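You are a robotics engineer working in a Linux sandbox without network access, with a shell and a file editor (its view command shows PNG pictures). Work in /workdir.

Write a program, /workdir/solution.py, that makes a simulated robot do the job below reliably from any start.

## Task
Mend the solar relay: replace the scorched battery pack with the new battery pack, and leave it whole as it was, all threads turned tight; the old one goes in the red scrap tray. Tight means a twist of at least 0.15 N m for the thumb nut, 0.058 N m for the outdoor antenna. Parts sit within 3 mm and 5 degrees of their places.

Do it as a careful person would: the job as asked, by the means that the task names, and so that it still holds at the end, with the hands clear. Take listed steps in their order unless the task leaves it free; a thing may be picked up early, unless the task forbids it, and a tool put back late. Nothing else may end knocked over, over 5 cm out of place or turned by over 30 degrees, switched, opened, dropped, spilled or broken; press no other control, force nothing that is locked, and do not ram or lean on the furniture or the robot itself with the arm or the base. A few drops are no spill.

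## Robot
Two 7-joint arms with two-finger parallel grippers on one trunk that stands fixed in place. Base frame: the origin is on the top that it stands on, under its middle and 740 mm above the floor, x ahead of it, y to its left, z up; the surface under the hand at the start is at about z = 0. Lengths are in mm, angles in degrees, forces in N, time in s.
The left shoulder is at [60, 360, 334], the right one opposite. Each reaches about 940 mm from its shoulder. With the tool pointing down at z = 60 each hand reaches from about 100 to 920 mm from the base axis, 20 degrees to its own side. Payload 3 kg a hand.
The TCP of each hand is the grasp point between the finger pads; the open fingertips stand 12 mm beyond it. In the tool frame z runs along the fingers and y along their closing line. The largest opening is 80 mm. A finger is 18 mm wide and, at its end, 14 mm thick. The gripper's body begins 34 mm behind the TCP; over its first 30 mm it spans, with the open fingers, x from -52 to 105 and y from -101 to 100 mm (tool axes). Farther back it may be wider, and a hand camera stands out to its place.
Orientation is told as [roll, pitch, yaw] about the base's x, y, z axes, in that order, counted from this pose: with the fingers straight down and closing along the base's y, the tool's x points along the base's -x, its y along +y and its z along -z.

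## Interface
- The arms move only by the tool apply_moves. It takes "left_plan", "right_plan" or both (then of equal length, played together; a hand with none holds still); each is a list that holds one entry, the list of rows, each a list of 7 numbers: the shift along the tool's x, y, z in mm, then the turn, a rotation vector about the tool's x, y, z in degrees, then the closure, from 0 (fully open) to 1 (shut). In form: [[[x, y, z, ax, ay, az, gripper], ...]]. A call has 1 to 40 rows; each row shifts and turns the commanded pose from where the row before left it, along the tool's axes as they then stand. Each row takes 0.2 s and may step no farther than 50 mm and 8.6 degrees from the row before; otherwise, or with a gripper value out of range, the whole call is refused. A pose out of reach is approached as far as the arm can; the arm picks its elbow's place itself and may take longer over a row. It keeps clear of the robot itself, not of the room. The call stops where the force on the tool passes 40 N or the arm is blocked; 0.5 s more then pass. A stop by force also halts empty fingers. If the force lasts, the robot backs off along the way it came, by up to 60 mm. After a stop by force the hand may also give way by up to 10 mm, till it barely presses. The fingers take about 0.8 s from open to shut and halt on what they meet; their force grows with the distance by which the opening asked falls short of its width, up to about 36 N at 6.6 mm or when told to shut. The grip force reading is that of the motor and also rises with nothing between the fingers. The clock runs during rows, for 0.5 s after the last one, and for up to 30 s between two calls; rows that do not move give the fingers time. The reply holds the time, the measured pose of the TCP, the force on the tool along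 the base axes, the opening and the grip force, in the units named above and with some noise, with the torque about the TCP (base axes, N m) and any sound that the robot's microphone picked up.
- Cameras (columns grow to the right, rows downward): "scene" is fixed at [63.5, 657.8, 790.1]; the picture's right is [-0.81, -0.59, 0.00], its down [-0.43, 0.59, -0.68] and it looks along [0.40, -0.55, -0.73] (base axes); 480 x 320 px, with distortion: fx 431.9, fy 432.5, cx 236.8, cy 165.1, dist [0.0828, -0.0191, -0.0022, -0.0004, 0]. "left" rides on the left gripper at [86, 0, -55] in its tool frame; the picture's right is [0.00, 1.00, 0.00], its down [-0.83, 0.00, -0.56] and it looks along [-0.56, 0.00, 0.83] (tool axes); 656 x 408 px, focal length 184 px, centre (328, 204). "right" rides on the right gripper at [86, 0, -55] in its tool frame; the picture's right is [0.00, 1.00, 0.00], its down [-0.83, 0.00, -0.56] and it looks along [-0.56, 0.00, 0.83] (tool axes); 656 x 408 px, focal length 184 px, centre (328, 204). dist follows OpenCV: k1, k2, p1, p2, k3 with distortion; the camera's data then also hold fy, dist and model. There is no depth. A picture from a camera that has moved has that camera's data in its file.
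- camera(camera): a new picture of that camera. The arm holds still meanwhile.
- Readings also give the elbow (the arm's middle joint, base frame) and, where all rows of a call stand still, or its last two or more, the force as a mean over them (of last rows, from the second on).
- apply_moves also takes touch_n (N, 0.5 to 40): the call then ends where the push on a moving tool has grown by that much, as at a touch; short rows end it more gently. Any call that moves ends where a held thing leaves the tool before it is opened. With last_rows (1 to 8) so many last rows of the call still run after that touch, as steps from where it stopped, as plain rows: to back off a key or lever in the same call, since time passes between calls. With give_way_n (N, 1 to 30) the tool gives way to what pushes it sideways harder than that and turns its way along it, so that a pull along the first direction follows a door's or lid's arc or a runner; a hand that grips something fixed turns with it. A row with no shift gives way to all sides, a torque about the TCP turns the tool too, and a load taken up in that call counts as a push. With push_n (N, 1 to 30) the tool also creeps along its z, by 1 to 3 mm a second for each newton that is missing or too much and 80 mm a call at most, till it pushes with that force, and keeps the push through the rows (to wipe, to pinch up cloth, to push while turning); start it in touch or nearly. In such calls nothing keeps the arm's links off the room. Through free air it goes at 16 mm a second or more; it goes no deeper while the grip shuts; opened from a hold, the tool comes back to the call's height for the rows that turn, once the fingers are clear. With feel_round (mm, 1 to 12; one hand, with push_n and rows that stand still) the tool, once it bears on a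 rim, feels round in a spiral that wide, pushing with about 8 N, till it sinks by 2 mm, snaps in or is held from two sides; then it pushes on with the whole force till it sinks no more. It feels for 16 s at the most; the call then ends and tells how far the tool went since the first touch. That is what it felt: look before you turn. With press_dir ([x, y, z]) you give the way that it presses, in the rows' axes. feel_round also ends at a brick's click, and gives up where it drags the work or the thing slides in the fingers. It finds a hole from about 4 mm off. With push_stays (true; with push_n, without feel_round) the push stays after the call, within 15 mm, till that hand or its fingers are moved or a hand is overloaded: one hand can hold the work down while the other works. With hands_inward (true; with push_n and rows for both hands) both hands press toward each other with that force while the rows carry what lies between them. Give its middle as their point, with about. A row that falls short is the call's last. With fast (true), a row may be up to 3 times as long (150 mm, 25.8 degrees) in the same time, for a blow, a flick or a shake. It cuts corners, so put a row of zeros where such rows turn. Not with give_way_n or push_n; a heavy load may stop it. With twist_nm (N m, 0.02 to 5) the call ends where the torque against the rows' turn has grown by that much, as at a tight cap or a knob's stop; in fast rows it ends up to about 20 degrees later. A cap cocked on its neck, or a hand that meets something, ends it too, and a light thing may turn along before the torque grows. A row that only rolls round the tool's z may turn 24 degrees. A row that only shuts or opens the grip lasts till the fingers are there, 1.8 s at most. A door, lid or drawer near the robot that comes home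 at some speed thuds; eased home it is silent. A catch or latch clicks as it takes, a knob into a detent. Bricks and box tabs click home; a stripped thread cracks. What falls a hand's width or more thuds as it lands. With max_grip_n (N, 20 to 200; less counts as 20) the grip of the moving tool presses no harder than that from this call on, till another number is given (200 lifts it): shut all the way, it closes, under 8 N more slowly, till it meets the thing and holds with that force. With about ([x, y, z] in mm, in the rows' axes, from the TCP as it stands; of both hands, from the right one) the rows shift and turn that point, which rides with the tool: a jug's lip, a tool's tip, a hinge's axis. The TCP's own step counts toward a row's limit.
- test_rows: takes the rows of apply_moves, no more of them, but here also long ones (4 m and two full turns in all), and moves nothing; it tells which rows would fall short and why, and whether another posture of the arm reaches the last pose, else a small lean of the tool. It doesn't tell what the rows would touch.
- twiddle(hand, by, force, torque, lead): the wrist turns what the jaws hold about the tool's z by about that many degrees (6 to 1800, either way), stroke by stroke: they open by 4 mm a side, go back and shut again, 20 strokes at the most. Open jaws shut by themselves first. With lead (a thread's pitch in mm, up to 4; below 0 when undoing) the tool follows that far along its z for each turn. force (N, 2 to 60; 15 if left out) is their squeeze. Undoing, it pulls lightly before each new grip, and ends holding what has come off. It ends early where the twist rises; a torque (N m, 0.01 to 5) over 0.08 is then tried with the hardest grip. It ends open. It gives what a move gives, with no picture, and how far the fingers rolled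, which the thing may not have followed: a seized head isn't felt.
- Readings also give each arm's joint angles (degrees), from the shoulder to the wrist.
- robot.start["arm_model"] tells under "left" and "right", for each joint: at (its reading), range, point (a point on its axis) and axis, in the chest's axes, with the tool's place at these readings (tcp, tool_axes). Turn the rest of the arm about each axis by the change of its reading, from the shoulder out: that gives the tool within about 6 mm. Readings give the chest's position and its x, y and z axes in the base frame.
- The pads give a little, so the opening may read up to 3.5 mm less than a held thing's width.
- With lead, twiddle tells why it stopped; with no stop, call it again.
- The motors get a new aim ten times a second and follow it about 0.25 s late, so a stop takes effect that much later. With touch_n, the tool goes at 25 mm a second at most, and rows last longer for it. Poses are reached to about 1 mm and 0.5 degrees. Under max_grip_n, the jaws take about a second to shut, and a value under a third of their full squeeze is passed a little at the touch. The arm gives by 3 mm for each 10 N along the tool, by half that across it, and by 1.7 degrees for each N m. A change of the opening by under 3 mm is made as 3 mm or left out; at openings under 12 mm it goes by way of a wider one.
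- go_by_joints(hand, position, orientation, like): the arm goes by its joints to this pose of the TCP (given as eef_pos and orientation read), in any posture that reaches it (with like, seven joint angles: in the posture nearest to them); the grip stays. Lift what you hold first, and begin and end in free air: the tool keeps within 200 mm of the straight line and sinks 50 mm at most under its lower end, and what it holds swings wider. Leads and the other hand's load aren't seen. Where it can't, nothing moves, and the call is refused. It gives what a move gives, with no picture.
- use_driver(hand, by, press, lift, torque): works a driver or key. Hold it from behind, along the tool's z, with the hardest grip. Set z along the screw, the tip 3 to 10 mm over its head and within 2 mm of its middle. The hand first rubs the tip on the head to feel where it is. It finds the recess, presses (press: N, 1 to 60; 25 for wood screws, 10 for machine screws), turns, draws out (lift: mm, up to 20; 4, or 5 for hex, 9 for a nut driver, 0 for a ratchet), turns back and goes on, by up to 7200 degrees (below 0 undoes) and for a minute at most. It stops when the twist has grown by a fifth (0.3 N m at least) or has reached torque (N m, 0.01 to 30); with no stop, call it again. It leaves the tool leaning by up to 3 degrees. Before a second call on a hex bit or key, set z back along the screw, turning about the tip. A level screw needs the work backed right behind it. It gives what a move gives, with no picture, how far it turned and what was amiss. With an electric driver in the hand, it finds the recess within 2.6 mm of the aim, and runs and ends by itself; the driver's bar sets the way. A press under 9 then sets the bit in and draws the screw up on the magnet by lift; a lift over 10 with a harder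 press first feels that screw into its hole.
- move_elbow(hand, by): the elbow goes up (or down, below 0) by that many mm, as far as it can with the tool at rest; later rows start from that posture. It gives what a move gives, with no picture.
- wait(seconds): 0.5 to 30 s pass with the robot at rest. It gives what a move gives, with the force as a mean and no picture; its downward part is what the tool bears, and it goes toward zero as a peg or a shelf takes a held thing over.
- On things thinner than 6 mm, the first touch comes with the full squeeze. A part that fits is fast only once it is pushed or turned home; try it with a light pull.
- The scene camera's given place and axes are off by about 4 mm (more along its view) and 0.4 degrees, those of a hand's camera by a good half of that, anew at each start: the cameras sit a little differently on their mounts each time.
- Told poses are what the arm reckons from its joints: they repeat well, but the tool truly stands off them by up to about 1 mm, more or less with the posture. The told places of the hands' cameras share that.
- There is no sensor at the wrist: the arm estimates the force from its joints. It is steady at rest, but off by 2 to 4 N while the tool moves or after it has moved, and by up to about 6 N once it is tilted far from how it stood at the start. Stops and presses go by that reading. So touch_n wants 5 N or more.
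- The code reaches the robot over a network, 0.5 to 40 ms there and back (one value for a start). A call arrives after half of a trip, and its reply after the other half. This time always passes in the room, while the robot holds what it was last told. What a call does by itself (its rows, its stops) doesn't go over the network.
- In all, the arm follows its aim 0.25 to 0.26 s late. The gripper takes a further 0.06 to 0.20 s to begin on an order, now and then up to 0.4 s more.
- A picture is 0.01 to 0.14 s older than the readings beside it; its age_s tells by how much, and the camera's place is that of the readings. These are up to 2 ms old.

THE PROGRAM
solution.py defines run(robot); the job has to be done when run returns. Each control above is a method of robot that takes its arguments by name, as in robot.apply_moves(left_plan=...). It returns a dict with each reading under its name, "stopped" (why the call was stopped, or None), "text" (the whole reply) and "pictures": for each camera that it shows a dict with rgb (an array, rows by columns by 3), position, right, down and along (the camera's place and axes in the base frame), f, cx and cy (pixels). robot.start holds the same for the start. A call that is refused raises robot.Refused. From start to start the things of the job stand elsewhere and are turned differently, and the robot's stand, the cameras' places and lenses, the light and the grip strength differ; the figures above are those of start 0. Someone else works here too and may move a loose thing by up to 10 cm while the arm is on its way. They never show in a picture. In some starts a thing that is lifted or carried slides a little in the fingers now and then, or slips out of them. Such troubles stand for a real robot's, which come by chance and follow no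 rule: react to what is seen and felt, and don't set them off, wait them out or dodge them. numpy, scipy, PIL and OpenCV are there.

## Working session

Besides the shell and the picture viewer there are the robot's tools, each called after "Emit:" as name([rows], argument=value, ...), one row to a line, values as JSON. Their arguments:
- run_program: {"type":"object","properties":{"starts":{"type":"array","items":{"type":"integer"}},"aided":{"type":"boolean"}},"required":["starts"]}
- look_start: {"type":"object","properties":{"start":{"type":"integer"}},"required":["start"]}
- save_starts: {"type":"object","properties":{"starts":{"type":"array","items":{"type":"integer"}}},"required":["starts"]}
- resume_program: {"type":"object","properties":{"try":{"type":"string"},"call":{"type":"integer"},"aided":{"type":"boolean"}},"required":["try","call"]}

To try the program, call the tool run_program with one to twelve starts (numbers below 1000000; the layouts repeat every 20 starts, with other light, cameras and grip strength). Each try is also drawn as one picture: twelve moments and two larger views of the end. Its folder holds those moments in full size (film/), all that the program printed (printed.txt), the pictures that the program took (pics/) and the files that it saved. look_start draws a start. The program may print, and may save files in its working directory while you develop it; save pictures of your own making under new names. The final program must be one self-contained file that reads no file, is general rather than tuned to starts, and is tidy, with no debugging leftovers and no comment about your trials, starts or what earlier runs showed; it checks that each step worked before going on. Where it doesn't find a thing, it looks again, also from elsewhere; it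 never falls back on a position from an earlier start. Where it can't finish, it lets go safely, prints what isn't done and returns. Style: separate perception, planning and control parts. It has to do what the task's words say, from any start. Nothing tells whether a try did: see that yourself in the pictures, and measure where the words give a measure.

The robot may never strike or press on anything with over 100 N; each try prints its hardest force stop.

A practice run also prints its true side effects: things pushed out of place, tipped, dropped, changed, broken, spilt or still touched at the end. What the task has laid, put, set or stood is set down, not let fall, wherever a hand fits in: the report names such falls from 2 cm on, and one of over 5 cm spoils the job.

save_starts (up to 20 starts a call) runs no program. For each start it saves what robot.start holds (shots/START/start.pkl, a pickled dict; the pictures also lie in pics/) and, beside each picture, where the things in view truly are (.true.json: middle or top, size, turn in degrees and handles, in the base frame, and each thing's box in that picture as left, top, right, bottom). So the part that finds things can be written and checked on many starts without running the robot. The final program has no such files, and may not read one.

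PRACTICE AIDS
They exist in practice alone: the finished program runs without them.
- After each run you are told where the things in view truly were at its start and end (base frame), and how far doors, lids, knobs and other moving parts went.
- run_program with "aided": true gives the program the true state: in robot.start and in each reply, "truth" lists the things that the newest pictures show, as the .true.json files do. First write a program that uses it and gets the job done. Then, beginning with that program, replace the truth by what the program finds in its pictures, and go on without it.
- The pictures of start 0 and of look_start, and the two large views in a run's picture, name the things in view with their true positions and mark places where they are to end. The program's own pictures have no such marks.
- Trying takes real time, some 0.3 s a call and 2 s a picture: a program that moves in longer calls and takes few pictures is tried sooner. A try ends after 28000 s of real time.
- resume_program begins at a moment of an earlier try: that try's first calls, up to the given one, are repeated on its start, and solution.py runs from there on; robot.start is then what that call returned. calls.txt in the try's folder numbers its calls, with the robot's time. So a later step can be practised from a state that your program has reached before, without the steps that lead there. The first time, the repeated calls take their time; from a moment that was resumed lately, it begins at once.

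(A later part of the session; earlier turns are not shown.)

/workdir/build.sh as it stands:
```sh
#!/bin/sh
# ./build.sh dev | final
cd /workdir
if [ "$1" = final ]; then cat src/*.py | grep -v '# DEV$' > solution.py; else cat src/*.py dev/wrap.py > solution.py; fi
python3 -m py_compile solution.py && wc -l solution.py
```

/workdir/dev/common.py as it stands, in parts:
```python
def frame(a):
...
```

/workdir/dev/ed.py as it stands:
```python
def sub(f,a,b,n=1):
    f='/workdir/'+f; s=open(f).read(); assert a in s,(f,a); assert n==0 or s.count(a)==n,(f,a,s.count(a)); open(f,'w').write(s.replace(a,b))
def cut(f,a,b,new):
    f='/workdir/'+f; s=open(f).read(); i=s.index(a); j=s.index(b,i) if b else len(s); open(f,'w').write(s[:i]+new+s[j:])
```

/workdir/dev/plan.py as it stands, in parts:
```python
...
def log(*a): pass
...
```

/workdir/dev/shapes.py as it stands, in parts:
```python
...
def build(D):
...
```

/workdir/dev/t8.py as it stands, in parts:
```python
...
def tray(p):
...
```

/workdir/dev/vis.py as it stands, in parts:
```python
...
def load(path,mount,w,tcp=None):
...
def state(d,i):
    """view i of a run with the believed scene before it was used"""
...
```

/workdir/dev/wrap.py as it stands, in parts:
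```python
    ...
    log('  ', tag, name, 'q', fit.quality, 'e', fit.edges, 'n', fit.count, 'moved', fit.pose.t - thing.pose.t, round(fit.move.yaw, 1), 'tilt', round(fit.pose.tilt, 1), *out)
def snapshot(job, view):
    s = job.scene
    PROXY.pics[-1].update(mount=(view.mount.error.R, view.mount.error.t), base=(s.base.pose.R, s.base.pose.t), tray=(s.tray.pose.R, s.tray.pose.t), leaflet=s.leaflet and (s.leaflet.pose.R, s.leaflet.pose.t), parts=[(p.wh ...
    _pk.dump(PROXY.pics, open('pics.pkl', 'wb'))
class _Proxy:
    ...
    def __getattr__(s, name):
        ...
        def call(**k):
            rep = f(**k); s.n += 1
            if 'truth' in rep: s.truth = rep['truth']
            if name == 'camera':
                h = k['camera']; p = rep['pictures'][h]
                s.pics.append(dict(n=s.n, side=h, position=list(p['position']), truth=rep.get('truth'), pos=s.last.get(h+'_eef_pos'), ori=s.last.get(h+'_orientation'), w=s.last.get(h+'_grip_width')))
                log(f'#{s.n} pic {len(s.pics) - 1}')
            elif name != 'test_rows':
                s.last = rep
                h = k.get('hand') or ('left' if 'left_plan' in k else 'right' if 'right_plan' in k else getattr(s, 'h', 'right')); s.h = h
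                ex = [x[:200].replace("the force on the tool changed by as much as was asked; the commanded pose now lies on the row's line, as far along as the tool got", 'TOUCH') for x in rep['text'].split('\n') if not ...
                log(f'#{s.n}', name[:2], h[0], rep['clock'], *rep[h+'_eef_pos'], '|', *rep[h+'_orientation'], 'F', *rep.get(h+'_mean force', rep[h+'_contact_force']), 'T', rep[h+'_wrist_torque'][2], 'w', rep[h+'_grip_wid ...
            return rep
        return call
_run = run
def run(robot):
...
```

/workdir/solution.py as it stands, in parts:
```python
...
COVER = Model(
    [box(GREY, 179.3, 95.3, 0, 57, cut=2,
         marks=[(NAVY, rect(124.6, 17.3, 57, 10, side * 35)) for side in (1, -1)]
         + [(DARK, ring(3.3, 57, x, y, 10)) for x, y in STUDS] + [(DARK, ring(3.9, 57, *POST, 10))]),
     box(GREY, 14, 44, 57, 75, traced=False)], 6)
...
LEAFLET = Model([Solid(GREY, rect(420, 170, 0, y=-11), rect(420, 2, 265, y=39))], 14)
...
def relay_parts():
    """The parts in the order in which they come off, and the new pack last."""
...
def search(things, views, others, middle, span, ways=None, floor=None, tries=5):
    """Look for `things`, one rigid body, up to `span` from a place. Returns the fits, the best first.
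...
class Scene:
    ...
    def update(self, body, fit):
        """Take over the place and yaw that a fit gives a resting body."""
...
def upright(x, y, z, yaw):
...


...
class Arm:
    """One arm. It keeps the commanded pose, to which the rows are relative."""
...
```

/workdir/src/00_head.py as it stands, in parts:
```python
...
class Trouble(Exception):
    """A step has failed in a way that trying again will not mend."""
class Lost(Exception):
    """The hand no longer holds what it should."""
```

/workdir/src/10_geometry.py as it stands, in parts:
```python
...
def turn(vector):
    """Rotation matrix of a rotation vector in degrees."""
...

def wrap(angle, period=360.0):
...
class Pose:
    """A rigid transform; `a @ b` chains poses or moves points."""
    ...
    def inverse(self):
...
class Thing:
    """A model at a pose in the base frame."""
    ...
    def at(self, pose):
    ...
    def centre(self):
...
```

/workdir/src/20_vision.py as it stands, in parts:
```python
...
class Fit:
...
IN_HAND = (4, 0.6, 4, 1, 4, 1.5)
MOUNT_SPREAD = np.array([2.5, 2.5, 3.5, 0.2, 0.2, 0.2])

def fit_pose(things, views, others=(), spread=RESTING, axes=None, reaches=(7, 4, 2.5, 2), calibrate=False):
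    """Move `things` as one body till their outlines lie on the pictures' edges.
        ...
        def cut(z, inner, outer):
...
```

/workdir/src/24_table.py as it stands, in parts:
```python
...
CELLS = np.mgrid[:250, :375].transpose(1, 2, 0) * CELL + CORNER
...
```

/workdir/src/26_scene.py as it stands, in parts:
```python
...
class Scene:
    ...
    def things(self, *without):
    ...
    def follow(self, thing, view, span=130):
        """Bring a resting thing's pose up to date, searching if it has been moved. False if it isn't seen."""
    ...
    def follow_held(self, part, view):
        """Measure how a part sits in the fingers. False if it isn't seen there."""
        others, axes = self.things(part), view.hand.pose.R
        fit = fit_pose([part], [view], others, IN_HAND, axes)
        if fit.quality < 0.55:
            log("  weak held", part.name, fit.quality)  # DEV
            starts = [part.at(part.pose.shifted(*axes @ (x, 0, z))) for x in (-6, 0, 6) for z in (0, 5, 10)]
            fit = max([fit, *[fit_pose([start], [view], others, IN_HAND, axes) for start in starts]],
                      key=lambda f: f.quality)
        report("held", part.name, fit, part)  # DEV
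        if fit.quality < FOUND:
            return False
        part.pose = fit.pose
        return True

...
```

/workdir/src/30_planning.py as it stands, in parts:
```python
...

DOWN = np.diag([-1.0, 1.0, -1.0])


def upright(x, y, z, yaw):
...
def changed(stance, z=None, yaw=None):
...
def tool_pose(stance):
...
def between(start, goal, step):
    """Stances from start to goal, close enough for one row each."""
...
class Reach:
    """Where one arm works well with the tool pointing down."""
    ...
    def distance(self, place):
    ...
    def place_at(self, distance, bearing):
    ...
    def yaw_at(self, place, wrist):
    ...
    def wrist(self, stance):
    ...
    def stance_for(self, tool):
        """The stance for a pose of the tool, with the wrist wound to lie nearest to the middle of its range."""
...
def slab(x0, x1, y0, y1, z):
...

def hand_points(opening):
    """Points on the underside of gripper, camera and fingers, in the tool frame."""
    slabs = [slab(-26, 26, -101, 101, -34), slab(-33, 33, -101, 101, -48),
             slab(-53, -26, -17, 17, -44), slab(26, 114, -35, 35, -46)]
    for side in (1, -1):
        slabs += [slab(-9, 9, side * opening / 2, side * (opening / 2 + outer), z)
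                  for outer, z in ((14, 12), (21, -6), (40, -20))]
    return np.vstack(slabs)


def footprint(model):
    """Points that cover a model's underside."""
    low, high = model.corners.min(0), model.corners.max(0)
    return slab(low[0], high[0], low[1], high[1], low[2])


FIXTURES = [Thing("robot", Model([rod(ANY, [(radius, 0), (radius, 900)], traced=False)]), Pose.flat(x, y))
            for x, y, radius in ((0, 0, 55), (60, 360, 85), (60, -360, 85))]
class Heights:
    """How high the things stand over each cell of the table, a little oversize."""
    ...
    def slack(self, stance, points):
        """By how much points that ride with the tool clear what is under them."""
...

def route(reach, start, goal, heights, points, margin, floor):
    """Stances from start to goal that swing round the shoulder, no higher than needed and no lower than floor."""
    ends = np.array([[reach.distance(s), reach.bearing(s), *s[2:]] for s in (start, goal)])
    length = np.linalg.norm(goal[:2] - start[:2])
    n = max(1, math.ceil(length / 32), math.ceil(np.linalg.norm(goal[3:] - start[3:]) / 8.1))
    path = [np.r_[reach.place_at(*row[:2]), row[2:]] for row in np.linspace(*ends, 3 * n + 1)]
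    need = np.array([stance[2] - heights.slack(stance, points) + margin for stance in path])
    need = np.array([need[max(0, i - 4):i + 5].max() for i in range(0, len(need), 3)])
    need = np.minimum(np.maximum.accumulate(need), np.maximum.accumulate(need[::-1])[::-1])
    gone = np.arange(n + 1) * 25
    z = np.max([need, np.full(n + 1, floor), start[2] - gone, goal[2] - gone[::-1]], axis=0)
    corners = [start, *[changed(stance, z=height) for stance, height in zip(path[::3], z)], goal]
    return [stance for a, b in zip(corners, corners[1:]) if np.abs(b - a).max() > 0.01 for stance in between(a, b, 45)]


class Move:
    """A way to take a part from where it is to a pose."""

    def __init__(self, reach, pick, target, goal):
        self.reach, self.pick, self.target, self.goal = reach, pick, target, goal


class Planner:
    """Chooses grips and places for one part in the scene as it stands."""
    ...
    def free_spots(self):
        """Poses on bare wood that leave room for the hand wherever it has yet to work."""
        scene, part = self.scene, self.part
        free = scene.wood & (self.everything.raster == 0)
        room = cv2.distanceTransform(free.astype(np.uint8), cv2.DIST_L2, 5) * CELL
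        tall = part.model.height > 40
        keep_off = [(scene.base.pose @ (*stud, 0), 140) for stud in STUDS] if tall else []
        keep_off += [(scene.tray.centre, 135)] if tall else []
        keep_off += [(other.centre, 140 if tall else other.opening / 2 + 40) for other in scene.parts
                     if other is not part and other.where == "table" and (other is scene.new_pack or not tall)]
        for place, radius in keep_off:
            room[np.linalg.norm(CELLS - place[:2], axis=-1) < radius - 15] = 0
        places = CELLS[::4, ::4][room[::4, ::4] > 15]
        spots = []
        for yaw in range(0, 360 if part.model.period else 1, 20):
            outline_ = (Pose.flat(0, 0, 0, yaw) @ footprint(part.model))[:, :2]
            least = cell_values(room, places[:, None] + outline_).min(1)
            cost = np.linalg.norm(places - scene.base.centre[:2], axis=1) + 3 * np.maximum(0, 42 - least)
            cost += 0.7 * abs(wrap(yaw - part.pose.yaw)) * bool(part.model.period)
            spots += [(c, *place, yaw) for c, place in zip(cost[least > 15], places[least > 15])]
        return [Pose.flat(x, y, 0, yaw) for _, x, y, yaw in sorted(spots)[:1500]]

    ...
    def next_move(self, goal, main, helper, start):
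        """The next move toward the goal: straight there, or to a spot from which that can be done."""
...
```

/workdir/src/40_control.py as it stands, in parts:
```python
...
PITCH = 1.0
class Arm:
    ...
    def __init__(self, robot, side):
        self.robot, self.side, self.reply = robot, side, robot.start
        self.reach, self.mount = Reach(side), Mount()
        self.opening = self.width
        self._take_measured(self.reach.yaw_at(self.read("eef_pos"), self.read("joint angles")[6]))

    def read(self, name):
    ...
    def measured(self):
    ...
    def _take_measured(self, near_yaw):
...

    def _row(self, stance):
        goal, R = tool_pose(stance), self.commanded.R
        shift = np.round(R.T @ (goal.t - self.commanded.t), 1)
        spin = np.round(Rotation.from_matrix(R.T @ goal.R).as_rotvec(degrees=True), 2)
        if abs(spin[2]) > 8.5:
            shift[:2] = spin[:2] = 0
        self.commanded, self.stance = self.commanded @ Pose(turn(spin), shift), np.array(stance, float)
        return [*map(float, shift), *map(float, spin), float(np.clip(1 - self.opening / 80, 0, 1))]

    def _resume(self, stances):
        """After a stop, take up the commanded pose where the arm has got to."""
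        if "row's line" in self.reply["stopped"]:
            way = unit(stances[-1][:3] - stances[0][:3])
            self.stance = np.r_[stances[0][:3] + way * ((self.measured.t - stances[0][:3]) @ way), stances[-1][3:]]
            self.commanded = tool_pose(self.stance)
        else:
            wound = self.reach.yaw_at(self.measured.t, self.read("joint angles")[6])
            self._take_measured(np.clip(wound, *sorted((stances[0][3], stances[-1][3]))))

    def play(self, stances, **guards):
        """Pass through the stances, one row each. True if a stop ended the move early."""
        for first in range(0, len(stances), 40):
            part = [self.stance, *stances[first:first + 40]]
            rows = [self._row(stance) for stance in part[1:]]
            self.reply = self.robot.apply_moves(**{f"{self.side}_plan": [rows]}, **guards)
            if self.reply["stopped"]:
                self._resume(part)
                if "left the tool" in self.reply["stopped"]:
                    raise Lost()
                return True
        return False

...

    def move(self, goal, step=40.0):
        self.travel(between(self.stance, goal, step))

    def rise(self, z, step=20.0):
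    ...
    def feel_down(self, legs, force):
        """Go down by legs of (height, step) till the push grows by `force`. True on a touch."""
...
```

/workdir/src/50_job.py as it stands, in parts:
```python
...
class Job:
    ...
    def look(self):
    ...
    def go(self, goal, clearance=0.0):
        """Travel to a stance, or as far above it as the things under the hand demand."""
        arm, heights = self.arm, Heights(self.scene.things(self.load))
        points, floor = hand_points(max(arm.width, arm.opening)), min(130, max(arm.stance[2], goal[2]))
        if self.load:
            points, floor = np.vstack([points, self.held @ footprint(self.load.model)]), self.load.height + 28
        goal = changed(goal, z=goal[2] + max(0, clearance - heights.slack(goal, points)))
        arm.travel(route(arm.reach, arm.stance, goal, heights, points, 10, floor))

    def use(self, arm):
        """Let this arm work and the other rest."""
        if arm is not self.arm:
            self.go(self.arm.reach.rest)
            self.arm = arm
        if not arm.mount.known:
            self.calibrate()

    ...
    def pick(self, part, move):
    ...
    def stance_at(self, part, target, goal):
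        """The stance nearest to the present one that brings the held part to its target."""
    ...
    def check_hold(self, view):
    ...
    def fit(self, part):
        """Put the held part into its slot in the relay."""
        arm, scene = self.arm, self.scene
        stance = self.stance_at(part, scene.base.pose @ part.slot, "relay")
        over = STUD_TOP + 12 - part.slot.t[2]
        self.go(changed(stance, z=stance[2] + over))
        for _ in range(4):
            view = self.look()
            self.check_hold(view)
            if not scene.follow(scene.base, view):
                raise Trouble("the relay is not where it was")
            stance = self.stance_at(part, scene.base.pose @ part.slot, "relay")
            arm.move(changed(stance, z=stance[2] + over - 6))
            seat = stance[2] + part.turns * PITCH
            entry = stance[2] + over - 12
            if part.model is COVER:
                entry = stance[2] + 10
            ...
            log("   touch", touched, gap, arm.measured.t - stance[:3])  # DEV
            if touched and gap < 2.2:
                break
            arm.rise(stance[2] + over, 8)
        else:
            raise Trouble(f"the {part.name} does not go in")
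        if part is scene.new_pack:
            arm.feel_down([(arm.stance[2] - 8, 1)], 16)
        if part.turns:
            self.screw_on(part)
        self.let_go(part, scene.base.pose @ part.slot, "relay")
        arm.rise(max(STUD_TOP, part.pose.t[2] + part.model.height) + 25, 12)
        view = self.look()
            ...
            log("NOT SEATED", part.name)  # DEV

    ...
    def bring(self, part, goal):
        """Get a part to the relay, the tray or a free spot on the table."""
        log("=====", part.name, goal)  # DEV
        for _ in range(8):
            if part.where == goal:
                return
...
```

```bash
cd /workdir && cat > /tmp/e2.py <<'EOF'
exec(open('dev/ed.py').read())
P='src/30_planning.py'
cut(P,'def hand_points','def footprint','''def hand_points(opening, least=None):
    """Points on the underside of gripper, camera and fingers, in the tool frame.

    least: the narrowest opening that the fingers pass through, if they move.
    """
    slabs = [slab(-26, 26, -101, 101, -34), slab(-33, 33, -101, 101, -48),
             slab(-53, -26, -17, 17, -44), slab(26, 114, -35, 35, -46)]
    inner = (opening if least is None else least) / 2
    for side in (1, -1):
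        slabs += [slab(-9, 9, side * inner, side * (opening / 2 + outer), z)
                  for outer, z in ((14, 12), (21, -6), (40, -20))]
    return np.vstack(slabs)


''')
cut(P,'def route(','class Move','''def swing(reach, start, goal):
    """Stances a third of a row apart that swing round the shoulder from start to goal."""
    ends = np.array([[reach.distance(s), reach.bearing(s), *s[2:]] for s in (start, goal)])
    length = math.hypot(ends[1, 0] - ends[0, 0], ends[:, 0].max() * math.radians(ends[1, 1] - ends[0, 1]))
    rows = max(1, math.ceil(length / 34), math.ceil(np.linalg.norm(goal[3:] - start[3:]) / 8.1))
    return [np.r_[reach.place_at(*row[:2]), row[2:]] for row in np.linspace(*ends, 3 * rows + 1)[1:]]


def route(reach, corners, heights, points, floor):
    """Stances past these corners, no higher than the things below demand and no lower than floor."""
    start, goal = corners[0], corners[-1]
    path = [start, *[stance for a, b in zip(corners, corners[1:]) for stance in swing(reach, a, b)]]
    need = np.array([stance[2] - heights.slack(stance, points) + 10 for stance in path])
    need = np.array([need[max(0, i - 4):i + 5].max() for i in range(0, len(need), 3)])
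    need = np.minimum(np.maximum.accumulate(need), np.maximum.accumulate(need[::-1])[::-1])
    gone = np.arange(len(need)) * 25
    z = np.max([need, np.full(len(need), floor), start[2] - gone, goal[2] - gone[::-1]], axis=0)
    path = [start, *[changed(stance, z=height) for stance, height in zip(path[::3], z)], goal]
    return [stance for a, b in zip(path, path[1:]) if np.abs(b - a).max() > 0.01 for stance in between(a, b, 45)]


def routes(reach, start, goal, heights, points, floor):
    """Ways from start to goal, short and low ones first. The wrist turns on the way or at one place."""
    def wound(place, like):
        return np.r_[place[:2], like[2], reach.yaw_at(place, reach.wrist(like)), like[4:]]

    bearing = (reach.bearing(start) + reach.bearing(goal)) / 2
    places = [start, goal, reach.place_at(420, bearing), reach.place_at(600, bearing)]
    plans = [[start, goal], *[[start, wound(place, start), wound(place, goal), goal] for place in places]]
    ways = [route(reach, corners, heights, points, floor) or [goal] for corners in plans]
    costs = [(max(stance[2] for stance in way), len(way)) for way in ways]
    order = sorted(range(len(ways)), key=lambda i: costs[i][0] / 8 + costs[i][1])
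    return [ways[i] for i in order if costs[i][0] < CEILING]


''')
sub(P,'DOWN = np.diag([-1.0, 1.0, -1.0])\n','DOWN = np.diag([-1.0, 1.0, -1.0])\nCEILING = 480\n')
sub(P,"        for place, radius in keep_off:\n","        keep_off += [(fixture.centre, 200) for fixture in FIXTURES]\n        for place, radius in keep_off:\n")
C='src/40_control.py'
cut(C,'    def _row(','    def _resume','''    def _rows(self, stances):
        """Rows that lead through the stances, and the pose that they end at."""
        rows, pose = [], self.commanded
        for stance in stances:
            step = pose.inverse() @ tool_pose(stance)
            shift, spin = np.round(step.t, 1), np.round(Rotation.from_matrix(step.R).as_rotvec(degrees=True), 2)
            if abs(spin[2]) > 8.5 and np.linalg.norm(shift[:2]) < 0.5:
                shift[:2] = spin[:2] = 0
            pose = pose @ Pose(turn(spin), shift)
            rows.append([*map(float, shift), *map(float, spin), float(np.clip(1 - self.opening / 80, 0, 1))])
        return rows, pose

    def can_follow(self, stances):
        rows, _ = self._rows(stances[::-math.ceil(len(stances) / 40)][::-1])
        try:
            return "fall short" not in self.robot.test_rows(**{f"{self.side}_plan": [rows]})["text"]
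        except self.robot.Refused:
            return False

''')
sub(C,'''        if "row's line" in self.reply["stopped"]:''','''        if "row's line" in (self.reply["stopped"] or ""):''')
cut(C,'            rows = [self._row(stance)','    def move(','''            rows, self.commanded = self._rows(part[1:])
            self.stance = np.array(part[-1], float)
            self.reply = self.robot.apply_moves(**{f"{self.side}_plan": [rows]}, **guards)
            self.heard += self.reply["text"].partition("heard:")[2]
            if self.reply["stopped"] or "out of reach" in self.reply["text"]:
                self._resume(part)
                if "left the tool" in self.reply["text"]:
                    raise Lost()
                return True
        return False

    def travel(self, stances):
        """Follow a way through free air and come to rest at its end."""
        if self.play([*stances, stances[-1]]) or np.linalg.norm(self.measured.t - stances[-1][:3]) > 6:
            raise Trouble(f"the {self.side} arm cannot get where it should")

''')
sub(C,'        self.opening = self.width\n        self._take_measured(self.reach','        self.opening, self.heard = self.width, ""\n        self._take_measured(self.reach')
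J='src/50_job.py'
cut(J,'        points, floor = hand_points(max','    def use(','''        points = hand_points(max(arm.width, arm.opening), 0)
        floor = max(130, min(arm.stance[2], goal[2]))
        if self.load:
            points, floor = np.vstack([points, self.held @ footprint(self.load.model)]), self.load.height + 28
        goal = changed(goal, z=goal[2] + max(0, clearance - heights.slack(goal, points)))
        for way in routes(arm.reach, arm.stance, goal, heights, points, floor):
            if arm.can_follow(way):
                return arm.travel(way)
            log("   way refused")  # DEV
        raise Trouble(f"the {arm.side} arm has no clear way")

''')
cut(J,'        for _ in range(4):\n            view = self.look()\n            self.check_hold','        if part.turns:\n            self.screw_on','''        for aside in (0, 0, 1.5, -1.5, 3, -3):
            view = self.look()
            self.check_hold(view)
            if not scene.follow(scene.base, view):
                raise Trouble("the relay is not where it was")
            stance = self.stance_at(part, scene.base.pose @ part.slot, "relay")
            stance[:2] += aside * tool_pose(stance).R[:2, 0]
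            arm.move(changed(stance, z=stance[2] + over - 6))
            seat = stance[2] + part.turns * PITCH
            entry = stance[2] + over - 12
            if part.model is COVER:
                entry = stance[2] + 10
            legs = [(entry + 4, 5), (max(entry - 4, seat + 5), 2), (seat + 5, 5), (seat - 5, 1.5)]
            touched = arm.feel_down(legs, 5 if part.turns else 6)
            gap = arm.measured.t[2] - seat
            log("   touch", touched, gap, arm.measured.t - stance[:3])  # DEV
            if touched and gap < 2.2:
                break
            arm.rise(stance[2] + over, 8)
        else:
            raise Trouble(f"the {part.name} does not go in")
        if part is scene.new_pack:
            arm.heard = ""
            for force in (22, 10):
                if "snap" not in arm.heard:
                    arm.feel_down([(arm.stance[2] - 12, 1)], force)
            log("   snap", arm.heard)  # DEV
            arm.move(changed(arm.stance, z=arm.measured.t[2]), 2)
''')
S='src/26_scene.py'
sub(S,'''        fit = fit_pose([part], [view], others, IN_HAND, axes)
''','''        fit = fit_pose([part], [view], others, IN_HAND if part.model.period else ROUND_IN_HAND, axes)
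''')
sub('src/20_vision.py','MOUNT_SPREAD =','ROUND_IN_HAND = (0.25, 0.25, 3, 0.2, 0.3, 0.02)\nMOUNT_SPREAD =')
EOF
python3 /tmp/e2.py && ./build.sh dev && python3 dev/plan.py
```

```text
1578 solution.py
0 right sw284 133 sw284 139 sw284 140 276 155 113 151 191 2.4s
1 right sw284 162 sw284 116 sw284 130 259 187 99 121 217 2.5s
2 right sw284 132 sw284 130 sw284 160 269 278 122 116 285 2.7s
3 right sw274 164 sw284 147 sw284 151 280 254 90 144 213 2.8s
4 right sw284 134 sw108 140 sw284 151 270 206 118 184 238 2.7s
5 right sw284 138 sw284 140 sw284 132 NONE(cover,table) 175 144 148 199 [new pack>table helper] 2.9s
6 right sw284 134 sw284 133 sw284 141 307 178 116 88 171 [new pack>table main] 3.4s
7 left sw284 129 sw284 150 sw284 156 258 187 107 119 213 2.8s
8 right sw284 134 sw284 141 sw284 157 380 207 133 146 174 [new pack>table main] 2.6s
9 left sw284 134 sw284 140 sw284 151 281 190 93 155 304 [new pack>table main] 2.7s
10 left sw284 169 sw284 116 sw284 128 370 176 154 161 202 2.4s
11 right sw284 129 sw284 113 sw284 123 434 163 119 132 178 2.5s
12 right sw284 133 sw284 119 sw284 159 484 195 106 93 163 2.5s
13 right sw284 135 sw284 129 sw284 139 293 213 119 135 185 2.5s
14 left sw284 143 sw284 113 sw284 138 225 196 117 106 151 2.5s
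15 right sw284 156 sw284 115 sw284 139 270 177 93 153 166 [new pack>table main] 2.6s
16 left sw284 136 sw284 148 sw284 158 352 148 107 107 209 2.5s
17 right sw284 128 sw284 112 sw284 141 211 129 121 150 193 [old pack>table main] [old pack>tray helper] 2.6s
18 right sw284 136 sw284 139 sw284 148 NONE(cover,table) 174 157 178 190 2.4s
19 right sw284 160 sw284 156 sw284 157 280 239 112 112 236 2.5s
```

```bash
cd /workdir && cat > /tmp/e3.py <<'EOF'
exec(open('dev/ed.py').read())
P='src/30_planning.py'
sub(P,"        keep_off += [(fixture.centre, 200) for fixture in FIXTURES]\n","")
sub(P,"""        spots = []
        for yaw in range""","""        cramped = sum(np.maximum(0, 240 - np.linalg.norm(places - fixture.centre[:2], axis=1)) for fixture in FIXTURES)
        way = np.linalg.norm(places - scene.base.centre[:2], axis=1) + 2 * cramped
        spots = []
        for yaw in range""")
sub(P,"cost = np.linalg.norm(places - scene.base.centre[:2], axis=1) + 3 * np.maximum(0, 42 - least)","cost = way + 3 * np.maximum(0, 42 - least)")
EOF
python3 /tmp/e3.py && ./build.sh dev && python3 dev/plan.py
```

```text
1579 solution.py
0 right sw284 133 sw284 139 sw284 140 276 155 113 151 191 2.8s
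1 right sw284 162 sw284 130 sw284 160 260 187 99 121 111 2.6s
2 right sw284 132 sw284 141 sw284 160 278 150 83 111 253 2.5s
3 right sw274 164 sw284 147 sw284 151 280 237 90 140 213 2.4s
4 right sw284 134 sw108 140 sw284 156 270 210 149 220 219 2.4s
5 right sw284 138 sw284 144 sw284 149 207 204 156 101 146 [new pack>table helper] 2.5s
6 right sw284 134 sw284 133 sw284 141 261 195 88 116 234 [new pack>table main] 2.5s
7 left sw284 129 sw284 150 sw284 156 258 189 119 154 122 2.4s
8 right sw284 134 sw284 141 sw284 157 215 249 133 146 174 [new pack>table main] 2.9s
9 left sw284 134 sw284 140 sw284 156 256 190 127 93 180 [new pack>table main] 2.7s
10 left sw284 169 sw284 116 sw284 128 223 174 133 138 235 2.5s
11 right sw284 129 sw284 113 sw284 123 221 163 119 149 199 2.3s
12 right sw284 140 sw284 121 sw284 150 335 188 158 149 236 2.4s
13 right sw284 135 sw284 139 sw284 156 293 115 135 154 204 2.5s
14 left sw284 143 sw284 113 sw284 138 225 196 117 106 151 2.5s
15 right sw284 169 sw284 139 sw284 152 274 177 101 83 190 [new pack>table main] 2.7s
16 left sw284 136 sw284 148 sw284 158 227 148 107 107 209 2.7s
17 right sw284 144 sw284 114 sw284 150 209 199 84 89 146 [old pack>table main] [old pack>tray helper] 2.7s
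18 right sw284 136 sw284 148 sw284 158 269 114 129 162 190 2.4s
19 right sw284 160 sw284 156 sw284 157 280 239 112 112 110 2.4s
```

View /workdir/pics/m.png

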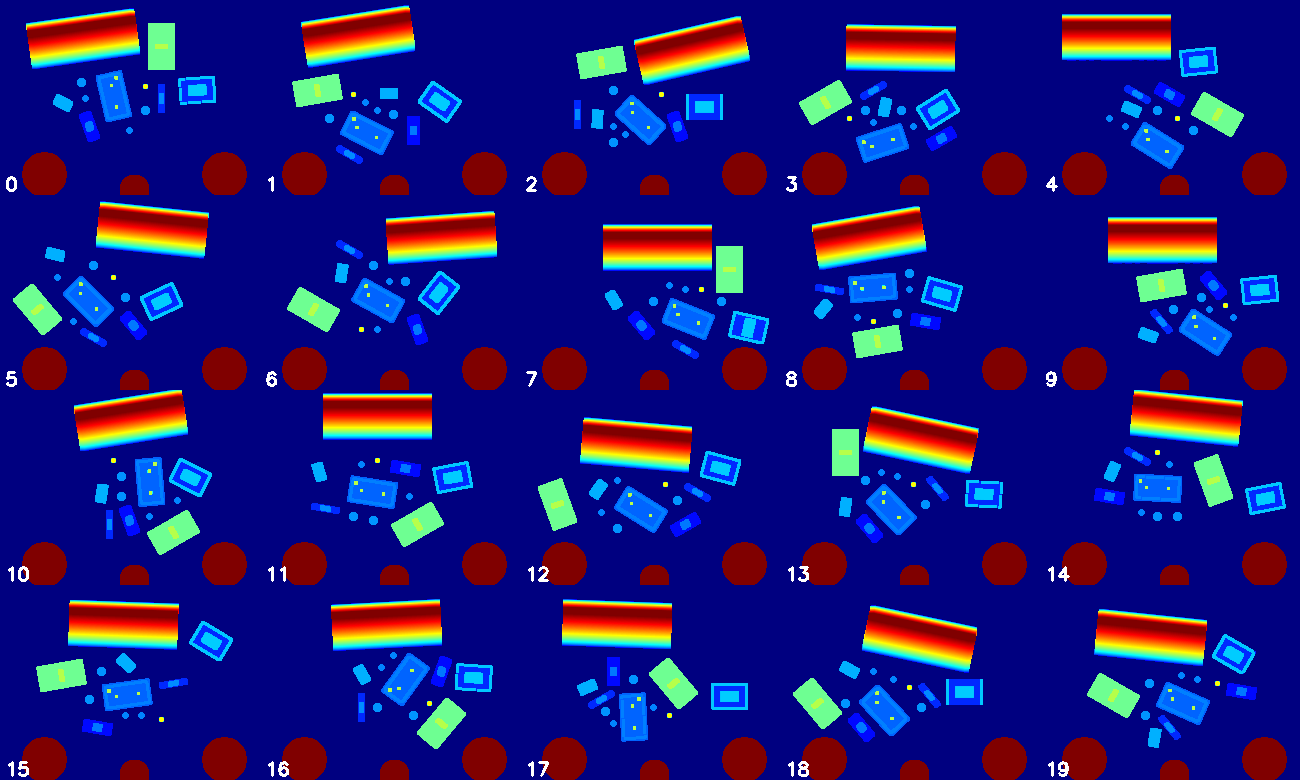

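Emit:
run_program(starts=[1,7,15], aided=true)

```text
start 1: the program ran to its end; ended at 402 s after 276 calls; force stops 0; side effects: none; picture: runs/026_start1/film.png
truly, at the start (base frame, mm): relay base middle [227.0, 111.0, 38.0], turned -117.0 degrees; solar cover middle [227.0, 111.0, 47.0], turned -117.0 degrees; new battery pack middle [385.0, 22.0, 10.0], turned -90.0 degrees; thumb nut middle [247.0, 150.0, 75.0], turned -117.0 degrees; thumb nut middle [207.0, 71.0, 75.0], turned -117.0 degrees; outdoor antenna middle [282.0, 161.0, 115.0], turned -117.0 degrees; red scrap tray top [351.0, -181.0, 4.0], turned -125.0 degrees; leaflet middle [623.0, 146.0, 133.0], turned -81.0 degrees; red scrap tray middle [351.0, -181.0, 12.0], turned -125.0 degrees
truly, at the end (base frame, mm): relay base middle [226.0, 111.0, 38.0], turned -115.0 degrees; battery clamp middle [444.0, 101.0, 8.0], turned -80.0 degrees; short sleeve middle [350.0, 127.0, 7.0], turned -156.0 degrees; short sleeve middle [282.0, 79.0, 7.0], turned -51.0 degrees; radio board middle [236.0, -76.0, 6.0], turned -180.0 degrees; solar cover middle [396.0, 308.0, 37.0], turned -80.0 degrees; new battery pack middle [335.0, 79.0, 10.0], turned -83.0 degrees; thumb nut middle [300.0, 261.0, 8.0], turned -124.0 degrees; thumb nut middle [300.0, 4.0, 8.0], turned 147.0 degrees; outdoor antenna middle [380.0, 165.0, 48.0], turned 59.0 degrees; scorched battery pack middle [351.0, -180.0, 14.0], turned -124.0 degrees; red scrap tray middle [351.0, -181.0, 12.0], turned -125.0 degrees; leaflet middle [623.0, 146.0, 133.0], turned -81.0 degrees
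Not done: there is no way to move the new pack.

start 7: the program ran to its end; ended at 381 s after 260 calls; force stops 0; side effects: re pack old is still touched; picture: runs/026_start7/film.png
truly, at the start (base frame, mm): relay base middle [262.0, -135.0, 38.0], turned -112.0 degrees; solar cover middle [262.0, -135.0, 47.0], turned -112.0 degrees; new battery pack middle [338.0, 163.0, 10.0], turned 31.0 degrees; thumb nut middle [279.0, -94.0, 75.0], turned -112.0 degrees; thumb nut middle [246.0, -176.0, 75.0], turned -112.0 degrees; outdoor antenna middle [312.0, -80.0, 115.0], turned -112.0 degrees; red scrap tray top [227.0, -377.0, 4.0], turned -103.0 degrees; leaflet middle [559.0, -13.0, 133.0], turned -90.0 degrees; red scrap tray middle [227.0, -377.0, 12.0], turned -103.0 degrees
truly, at the end (base frame, mm): relay base middle [261.0, -134.0, 38.0], turned -111.0 degrees; battery clamp middle [140.0, -126.0, 8.0], turned -120.0 degrees; short sleeve middle [380.0, -124.0, 7.0], turned 135.0 degrees; radio board middle [236.0, 51.0, 6.0], turned -140.0 degrees; solar cover middle [413.0, -333.0, 37.0], turned -100.0 degrees; new battery pack middle [338.0, 163.0, 10.0], turned 31.0 degrees; thumb nut middle [332.0, -269.0, 8.0], turned 20.0 degrees; outdoor antenna middle [380.0, -189.0, 48.0], turned 72.0 degrees; scorched battery pack middle [261.0, -134.0, 98.0], turned -111.0 degrees; red scrap tray middle [227.0, -377.0, 12.0], turned -103.0 degrees; leaflet middle [559.0, -13.0, 133.0], turned -90.0 degrees
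Not done: the left arm has no clear way.

start 15: the program ran to its end; ended at 288 s after 179 calls; force stops 0; side effects: re cover is still touched; picture: runs/026_start15/film.png
truly, at the start (base frame, mm): relay base middle [319.0, 29.0, 38.0], turned -82.0 degrees; solar cover middle [319.0, 29.0, 47.0], turned -82.0 degrees; new battery pack middle [445.0, 34.0, 10.0], turned 46.0 degrees; thumb nut middle [312.0, 73.0, 75.0], turned -82.0 degrees; thumb nut middle [325.0, -14.0, 75.0], turned -82.0 degrees; outdoor antenna middle [334.0, 102.0, 115.0], turned -82.0 degrees; red scrap tray top [533.0, -307.0, 4.0], turned -121.0 degrees; leaflet middle [610.0, 44.0, 133.0], turned -92.0 degrees; red scrap tray middle [533.0, -307.0, 12.0], turned -121.0 degrees
truly, at the end (base frame, mm): relay base middle [319.0, 30.0, 38.0], turned -81.0 degrees; radio board middle [319.0, 30.0, 54.0], turned -81.0 degrees; solar cover middle [319.0, 30.0, 125.0], turned -81.0 degrees; new battery pack middle [445.0, 34.0, 10.0], turned 46.0 degrees; thumb nut middle [331.0, -125.0, 8.0], turned 145.0 degrees; outdoor antenna middle [220.0, -108.0, 48.0], turned 118.0 degrees; scorched battery pack middle [319.0, 30.0, 20.0], turned -81.0 degrees; red scrap tray top [533.0, -307.0, 4.0], turned -121.0 degrees; leaflet middle [610.0, 44.0, 133.0], turned -92.0 degrees; red scrap tray middle [533.0, -307.0, 12.0], turned -121.0 degrees
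Not done: the right arm has no clear way.
```

```bash
cd /workdir && for s in 1 7 15; do echo == $s; grep -v '^#' runs/026_start$s/log.txt | tail -14 | cut -c1-160; grep -c refused runs/026_start$s/log.txt; done; grep '^#' runs/026_start7/log.txt | tail -3 | cut -c1-200;  grep '^#' runs/026_start15/log.txt | tail -3 | cut -c1-200
```

```text
== 1
   in hand [1.7, -0.1, 22.3] [-180.0, -0.0, -1.4]
   follow tray q 0.61 e 0.67 n 54 moved [0.1, 1.1, 0.0] 0.4 tilt 0.0 ERR [-0.3, -0.0, 0.0] 0.5 tilt 0
   touch True 1.21
   follow old pack q 0.55 e 0.92 n 83 moved [0.3, 0.4, 0.0] 0.0 tilt 0.0 ERR [0.1, -0.7, 0.0] -0.5 tilt 0
===== new pack relay
  other way 0.46
   follow new pack q 0.82 e 0.97 n 142 moved [-0.0, 0.0, 0.0] -0.1 tilt 0.0 ERR [0.5, -0.1, 0.0] -0.3 tilt 0
  other way 0.45
   follow new pack q 0.79 e 0.93 n 142 moved [-0.2, 0.3, -0.0] 0.0 tilt 0.0 ERR [0.2, 0.2, -0.0] -0.3 tilt 0
LOST new pack
  other way 0.02
  weak new pack 0.03
   follow new pack q 0.8 e 0.94 n 123 moved [70.0, -18.3, -0.0] 0.6 tilt 0.0 ERR [-0.0, -0.4, -0.0] -0.4 tilt 0
TROUBLE there is no way to move the new pack
0
== 7
   follow relay q 0.82 e 0.91 n 389 moved [-0.5, 0.3, -0.0] 0.2 tilt 0.0 ERR [-0.1, 0.3, -0.0] -0.3 tilt 0
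   follow relay q 0.68 e 0.79 n 280 moved [0.2, 0.0, -0.0] 0.0 tilt 0.0 ERR [0.1, 0.3, -0.0] -0.2 tilt 0
   held clamp q 0.79 e 0.84 n 62 moved [0.1, 0.1, 0.5] 0.2 tilt 0.4 ERR [0.8, 0.8, 0.3] 0.2 tilt 0
   in hand [0.2, 0.1, 16.8] [-0.3, 0.1, 0.1]
   touch True 0.33
   follow clamp q 0.85 e 0.87 n 108 moved [-0.6, -1.0, -0.0] 0.1 tilt 0.0 ERR [-0.6, 1.0, -0.5] 0.1 tilt 0
===== old pack tray
   follow relay q 0.78 e 0.92 n 319 moved [-0.4, -0.1, -0.0] 0.0 tilt 0.0 ERR [-0.3, 0.2, -0.0] -0.2 tilt 0
   follow relay q 0.76 e 0.81 n 235 moved [-0.1, -0.2, 0.0] 0.1 tilt 0.0 ERR [-0.3, 0.0, 0.0] -0.1 tilt 0
   way refused
   way refused
   way refused
   way refused
TROUBLE the left arm has no clear way
4
== 15
   held thumb nut q 0.45 e 0.57 n 23 moved [0.1, 1.2, -0.5] -0.1 tilt 1.6 ERR [0.8, 1.0, -0.9] - tilt 0
   in hand [-1.2, 0.1, 15.0] [0.1, 0.0, 1.7]
   touch True -0.11
  weak thumb nut 0.5
   follow thumb nut q 0.5 e 0.68 n 37 moved [-0.6, -0.6, 0.0] 24.2 tilt 0.0 ERR [0.4, 0.4, 0.0] - tilt 0
===== cover table
   follow cover q 0.8 e 0.83 n 206 moved [-0.3, 0.5, 0.0] 0.1 tilt 0.0 ERR [1.1, 0.2, 0.5] -0.0 tilt 0
   follow cover q 0.6 e 0.66 n 170 moved [0.4, 1.0, 0.0] 0.0 tilt 0.0 ERR [1.5, 1.2, 0.5] -0.0 tilt 0
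   way refused
   way refused
   way refused
   way refused
   way refused
TROUBLE the right arm has no clear way
5
#254 pic 47
#255 ap l 378.5 260.5 -134.1 33.2 | -0.2 -0.1 -111.1 F -0.85 -1.06 -0.69 T 0.17 w 37.6 J -28
#256 ap l 380.6 260.3 -133.6 110.9 | -0.2 -0.1 -111.1 F -1.0 -0.4 -2.8 T -0.03 w 37.6 J -33 heard: pop
#172 pic 27
#173 ap r 286.0 320.1 30.1 81.4 | 0.0 0.0 8.7 F 0.76 -1.09 0.49 T 0.02 w 13.8 J 4
#174 ap r 288.2 319.7 29.7 159.2 | 0.0 0.1 8.7 F 1.6 -1.4 -1.5 T -0.22 w 13.8 J 10
```

```bash
cd /workdir && cat > /tmp/e4.py <<'EOF'
exec(open('dev/ed.py').read())
sub('dev/wrap.py',"            elif name != 'test_rows':","""            elif name == 'test_rows':
                log(f'#{s.n} test', '' if 'fall short' not in rep['text'] else rep['text'][:400])
            else:""")
sub('dev/wrap.py',"            rep = f(**k); s.n += 1\n","""            try: rep = f(**k); s.n += 1
            except s.Refused as e: log('REFUSED', name, str(e)[:300]); raise
""")
sub('dev/wrap.py',"def snapshot(job, view):\n","""def _restore(job, state):
    s = job.scene; p = state
    s.base.pose = Pose(*p['base']); s.tray.pose = Pose(*p['tray']); s.leaflet = Thing('leaflet', LEAFLET, Pose(*p['leaflet']))
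    for q, (w, R, t) in zip(s.parts, p['parts']): q.where = w; q.pose = Pose(R, t)
def snapshot(job, view):
""")
EOF
python3 /tmp/e4.py; cat > dev/rt.py <<'EOF'
exec(open('dev/vis.py').read())
d,i,side,goal=sys.argv[1],int(sys.argv[2]),sys.argv[3],sys.argv[4]
v,sc=state(d,i); reach=Reach(side); part=sc.parts[int(sys.argv[5])]
sc.wood=(Heights(sc.things()).raster==0)&(CELLS[...,1]>-430)&(CELLS[...,0]>0)
m=Planner(sc,part).next_move(goal,reach,Reach('left' if side=='right' else 'right'),reach.stance_for(v.hand.pose))
print(m.pick[0],m.target.t,m.target.yaw,m.goal)
for s in Planner(sc,part).places(reach,m.pick[1],m.target,m.goal): print(s,reach.wrist(s),reach.distance(s),reach.distance(tool_pose(s) @ (113, 0, -50)))
EOF
python3 dev/rt.py runs/026_start7 47 left tray 8;  python3 dev/rt.py runs/026_start15 27 right table 3; cat runs/026_start15/calls.txt | tail -8 | cut -c1-400
```

```text
[ 260.7 -133.8   33.4 -111.2   -0.     0. ] [ 226.5 -376.5    4. ] 166.9155025561055 tray
[ 226.5 -376.5   27.4 -193.1   -0.     0. ] -115.82334308499833 755.1155392826373 810.744050686455
[320.1  30.2  81.    9.   -0.    0. ] [300. 292.   0.] -80.00000000000003 table
[300. 292.  71.  10.  -0.   0.] 59.79143166293747 694.7690263677563 645.3445755571519
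172 284.8 s camera
173 286.0 s apply_moves
174 288.2 s apply_moves
175 288.3 s test_rows
176 288.4 s test_rows
177 288.4 s test_rows
178 288.4 s test_rows
179 288.5 s test_rows
```

```bash
cd /workdir && cat > /tmp/e5.py <<'EOF'
exec(open('dev/ed.py').read())
cut('dev/wrap.py','def _restore','def snapshot','')
cut('dev/wrap.py','_run = run',None,'''import io as _io, base64 as _b64, zlib as _zl
RESUME = None
class _Pk(_pk.Pickler):
    def persistent_id(s, o):
        if isinstance(o, _Proxy): return 'PROXY'
        if isinstance(o, Model):
            return next((k for k, v in globals().items() if v is o), None)
        if isinstance(o, type) and globals().get(o.__name__) is o: return o.__name__
class _Un(_pk.Unpickler):
    def persistent_load(s, k): return globals()[k]
_bring, _step = Job.bring, [0]
def _brought(job, part, goal):
    _step[0] += 1
    if RESUME and _step[0] < RESUME[0]: return
    f = _io.BytesIO()
    for a in job.arms: a.reply = {k: v for k, v in a.reply.items() if k not in ('pictures', 'arm_model', 'truth')}
    _Pk(f).dump(job.__dict__)
    _pk.dump((_step[0], PROXY.n, _b64.b64encode(_zl.compress(f.getvalue()))), open(f'step{_step[0]}.pkl', 'wb'))
    log('=====', _step[0], part.name, goal, 'call', PROXY.n, 't', round(PROXY.last['clock']))
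    _bring(job, part, goal)
Job.bring = _brought
_run = run
def run(robot):
    global PROXY
    PROXY = _Proxy(robot)
    if RESUME:
        PROXY.n = RESUME[1]
        def init(job, robot):
            _init(job, PROXY_DUMMY()); job.__dict__.update(_Un(_io.BytesIO(_zl.decompress(_b64.b64decode(RESUME[2])))).load())
            fresh = relay_parts()
            for p, q in zip(job.scene.parts, fresh): p.__dict__.update({k: v for k, v in q.__dict__.items() if k not in ('pose', 'where') and (k not in p.__dict__ or k in ('height', 'opening', 'width', 'yaws', 'turns', 'torque'))})
        _init = Job.__init__
        class PROXY_DUMMY:
            start = {f'{h}_{k}': v for h in ('left', 'right') for k, v in dict(eef_pos=[500, 0, 300], orientation=[0, 0, 0], grip_width=80, **{'joint angles': [0] * 7}).items()}
            Refused = robot.Refused
        Job.__init__ = init; Job.survey = Job.choose_arms = lambda job: None
    try:
        _run(PROXY)
    except Exception:
        import traceback; log(traceback.format_exc()); raise
''')
sub('src/50_job.py','        log("=====", part.name, goal)  # DEV\n','')
EOF
python3 /tmp/e5.py; cat > dev/resume.py <<'EOF'
import sys,pickle,subprocess
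r=pickle.load(open(f'{sys.argv[1]}/step{sys.argv[2]}.pkl','rb'))
subprocess.run(['./build.sh','dev']); s=open('solution.py').read().replace('RESUME = None',f'RESUME = {r!r}'); open('solution.py','w').write(s); print('call',r[1])
EOF
cat > /tmp/x.py <<'EOF'

def run(robot):
    global PROXY
    PROXY=_Proxy(robot); a=Arm(PROXY,'right'); a.opening=0
    H=Heights([])
    for way in routes(a.reach,a.stance,upright(300,292,100,10),H,hand_points(14,0),99):
        log(len(way),way[0],way[-1]); a.can_follow(way)
EOF
./build.sh dev; cat /tmp/x.py >> solution.py
```

```text
1613 solution.py
```

Emit:
resume_program(try="runs/026_start15", call=174)

```text
start 15: the program ran to its end; ended at 288 s after 5 calls; force stops 0; side effects: re cover is still touched; picture: runs/027_start15/film.png
truly, at the start (base frame, mm): relay base middle [319.0, 29.0, 38.0], turned -82.0 degrees; solar cover middle [319.0, 29.0, 47.0], turned -82.0 degrees; new battery pack middle [445.0, 34.0, 10.0], turned 46.0 degrees; thumb nut middle [312.0, 73.0, 75.0], turned -82.0 degrees; thumb nut middle [325.0, -14.0, 75.0], turned -82.0 degrees; outdoor antenna middle [334.0, 102.0, 115.0], turned -82.0 degrees; red scrap tray top [533.0, -307.0, 4.0], turned -121.0 degrees; leaflet middle [610.0, 44.0, 133.0], turned -92.0 degrees; red scrap tray middle [533.0, -307.0, 12.0], turned -121.0 degrees
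truly, at the end (base frame, mm): relay base middle [319.0, 30.0, 38.0], turned -81.0 degrees; radio board middle [319.0, 30.0, 54.0], turned -81.0 degrees; solar cover middle [319.0, 30.0, 125.0], turned -81.0 degrees; new battery pack middle [445.0, 34.0, 10.0], turned 46.0 degrees; thumb nut middle [331.0, -125.0, 8.0], turned 145.0 degrees; outdoor antenna middle [220.0, -108.0, 48.0], turned 118.0 degrees; scorched battery pack middle [319.0, 30.0, 20.0], turned -81.0 degrees; red scrap tray top [533.0, -307.0, 4.0], turned -121.0 degrees; leaflet middle [610.0, 44.0, 133.0], turned -92.0 degrees; red scrap tray middle [533.0, -307.0, 12.0], turned -121.0 degrees
```

```bash
cd /workdir && cat runs/027*/log.txt; tail -3 runs/027*/calls.txt
```

```text
9 [322.8, 57.5, 134.2, 8.8, 0.0, 0.1] [300.0, 292.0, 100.0, 10.0, 0.0, 0.0]
#1 test right hand would fall short: row 9 (row 9: the arm would meet the other arm; short by 31.0 mm and 0.0 degrees; another posture of the arm reaches the last pose)
11 [324.5, 57.8, 134.2, 10.0, 0.0, 0.1] [300.0, 292.0, 100.0, 10.0, 0.0, 0.0]
#2 test right hand would fall short: row 11 (row 11: the arm would meet the other arm; short by 21.0 mm and 1.0 degrees; another posture of the arm reaches the last pose)
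12 [319.6, 29.5, 134.2, 8.7, -0.0, 0.1] [300.0, 292.0, 100.0, 10.0, 0.0, 0.0]
#3 test right hand would fall short: row 12 (row 12: the arm would meet the other arm; short by 30.0 mm and 1.0 degrees; another posture of the arm reaches the last pose)
12 [322.8, 57.5, 134.2, 10.2, 0.0, 0.1] [300.0, 292.0, 100.0, 10.0, 0.0, 0.0]
#4 test right hand would fall short: row 9, 11 (row 9: the arm would meet the other arm; short by 21.0 mm and 1.0 degrees; another posture of the arm reaches the last pose)
14 [295.8, 25.7, 134.2, 10.9, 0.0, 0.1] [300.0, 292.0, 100.0, 10.0, 0.0, 0.0]
#5 test right hand would fall short: row 13, 14 (row 13: the arm would meet the other arm; short by 8.0 mm and 0.0 degrees; another posture of the arm reaches the last pose)
177 288.3 s test_rows
178 288.4 s test_rows
179 288.4 s test_rows
```

```bash
cd /workdir && cat > /tmp/x.py <<'EOF'

import re
def run(robot):
    global PROXY
    PROXY=robot; a=Arm(robot,'right'); a.opening=0; b=Arm(robot,'left')
    a.move(upright(400,0,250,a.stance[3]))
    def probe(c,bearing,z,yaw,far,near):
        d=np.array([math.cos(math.radians(bearing)),math.sin(math.radians(bearing))])
        rs=np.linspace(far,near,33)
        s0=upright(*(c+d*far),z,yaw)
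        way=list(np.linspace(a.stance,changed(s0,z=250),7)[1:])+[upright(*(c+d*r),z,yaw) for r in rs]
        t=robot.test_rows(right_plan=[a._rows(way)[0]])['text']
        if 'fall short' not in t: return f'<{near}'
        n=int(re.search(r'row (\d+)',t).group(1)); why=re.search(r'\(row \d+: ([^;]*)',t).group(1)
        return f"{'S' if n<=7 else int(rs[n-8])}{'o' if 'other arm' in why else 'x'}"
    for z in (30,130):
        for bearing in (-70,-40,-10):
            log('other',z,bearing,*[f'{yaw}:{probe(np.array([60,360.]),bearing,z,yaw,400,80)}' for yaw in range(0,241,30)])
    for z in (30,130):
        for bearing in (0,40):
            log('own',z,bearing,*[f'{w}:{probe(np.array([60,-360.]),bearing,z,bearing-w,400,80)}' for w in range(-180,101,30)])
    for rest in ((280,670,600,50),(60,760,380,90),(-200,660,380,130)):
        b.move(upright(*rest))
        log('rest',rest,b.read('elbow'))
        for bearing in (-40,-10):
            log('other',30,bearing,*[f'{yaw}:{probe(np.array([60,360.]),bearing,30,yaw,400,80)}' for yaw in range(0,241,30)])
        break
EOF
./build.sh dev; cat /tmp/x.py >> solution.py
```

```text
1613 solution.py
```

Emit:
resume_program(try="runs/026_start15", call=174)

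```text
start 15: the program ran to its end; ended at 296 s after 114 calls; force stops 0; side effects: re cover is still touched; picture: runs/028_start15/film.png
truly, at the start (base frame, mm): relay base middle [319.0, 29.0, 38.0], turned -82.0 degrees; solar cover middle [319.0, 29.0, 47.0], turned -82.0 degrees; new battery pack middle [445.0, 34.0, 10.0], turned 46.0 degrees; thumb nut middle [312.0, 73.0, 75.0], turned -82.0 degrees; thumb nut middle [325.0, -14.0, 75.0], turned -82.0 degrees; outdoor antenna middle [334.0, 102.0, 115.0], turned -82.0 degrees; red scrap tray top [533.0, -307.0, 4.0], turned -121.0 degrees; leaflet middle [610.0, 44.0, 133.0], turned -92.0 degrees; red scrap tray middle [533.0, -307.0, 12.0], turned -121.0 degrees
truly, at the end (base frame, mm): relay base middle [319.0, 30.0, 38.0], turned -81.0 degrees; radio board middle [319.0, 30.0, 54.0], turned -81.0 degrees; solar cover middle [400.0, 2.0, 209.0], turned -81.0 degrees; new battery pack middle [445.0, 34.0, 10.0], turned 46.0 degrees; thumb nut middle [331.0, -125.0, 8.0], turned 145.0 degrees; thumb nut middle [413.0, 133.0, 8.0], turned -108.0 degrees; outdoor antenna middle [220.0, -108.0, 48.0], turned 118.0 degrees; scorched battery pack middle [319.0, 30.0, 20.0], turned -81.0 degrees; leaflet middle [610.0, 44.0, 133.0], turned -92.0 degrees; red scrap tray middle [533.0, -307.0, 12.0], turned -121.0 degrees
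```

```bash
cd /workdir && cat runs/028*/log.txt
```

```text
other 30 -70 0:210x 30:210x 60:180o 90:180o 120:180o 150:180x 180:210x 210:210x 240:180x
other 30 -40 0:180x 30:210o 60:210o 90:180x 120:160o 150:160o 180:180x 210:210x 240:210x
other 30 -10 0:220x 30:180x 60:200x 90:210x 120:180x 150:160x 180:160x 210:170x 240:200x
other 130 -70 0:200o 30:200o 60:200o 90:200o 120:200o 150:200o 180:200o 210:200o 240:200o
other 130 -40 0:180o 30:180o 60:180o 90:180o 120:180o 150:180o 180:180o 210:180o 240:180o
other 130 -10 0:220o 30:220o 60:210o 90:210o 120:210o 150:200o 180:200o 210:200o 240:200o
own 30 0 -180:150x -150:150x -120:190x -90:210x -60:190x -30:190x 0:210x 30:190x 60:190x 90:200x
own 30 40 -180:160x -150:160x -120:190x -90:210x -60:190x -30:190x 0:210x 30:200x 60:190x 90:210x
own 130 0 -180:290x -150:260x -120:260x -90:260x -60:260x -30:260x 0:260x 30:260x 60:260x 90:260x
own 130 40 -180:290x -150:260x -120:260x -90:260x -60:260x -30:260x 0:260x 30:260x 60:260x 90:260x
rest (280, 670, 600, 50) [-33.1, 349.9, 646.9]
other 30 -40 0:180x 30:210o 60:210x 90:180x 120:160o 150:160o 180:180x 210:210x 240:210x
other 30 -10 0:220x 30:180x 60:200x 90:210x 120:180x 150:160x 180:160x 210:170x 240:200x
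```

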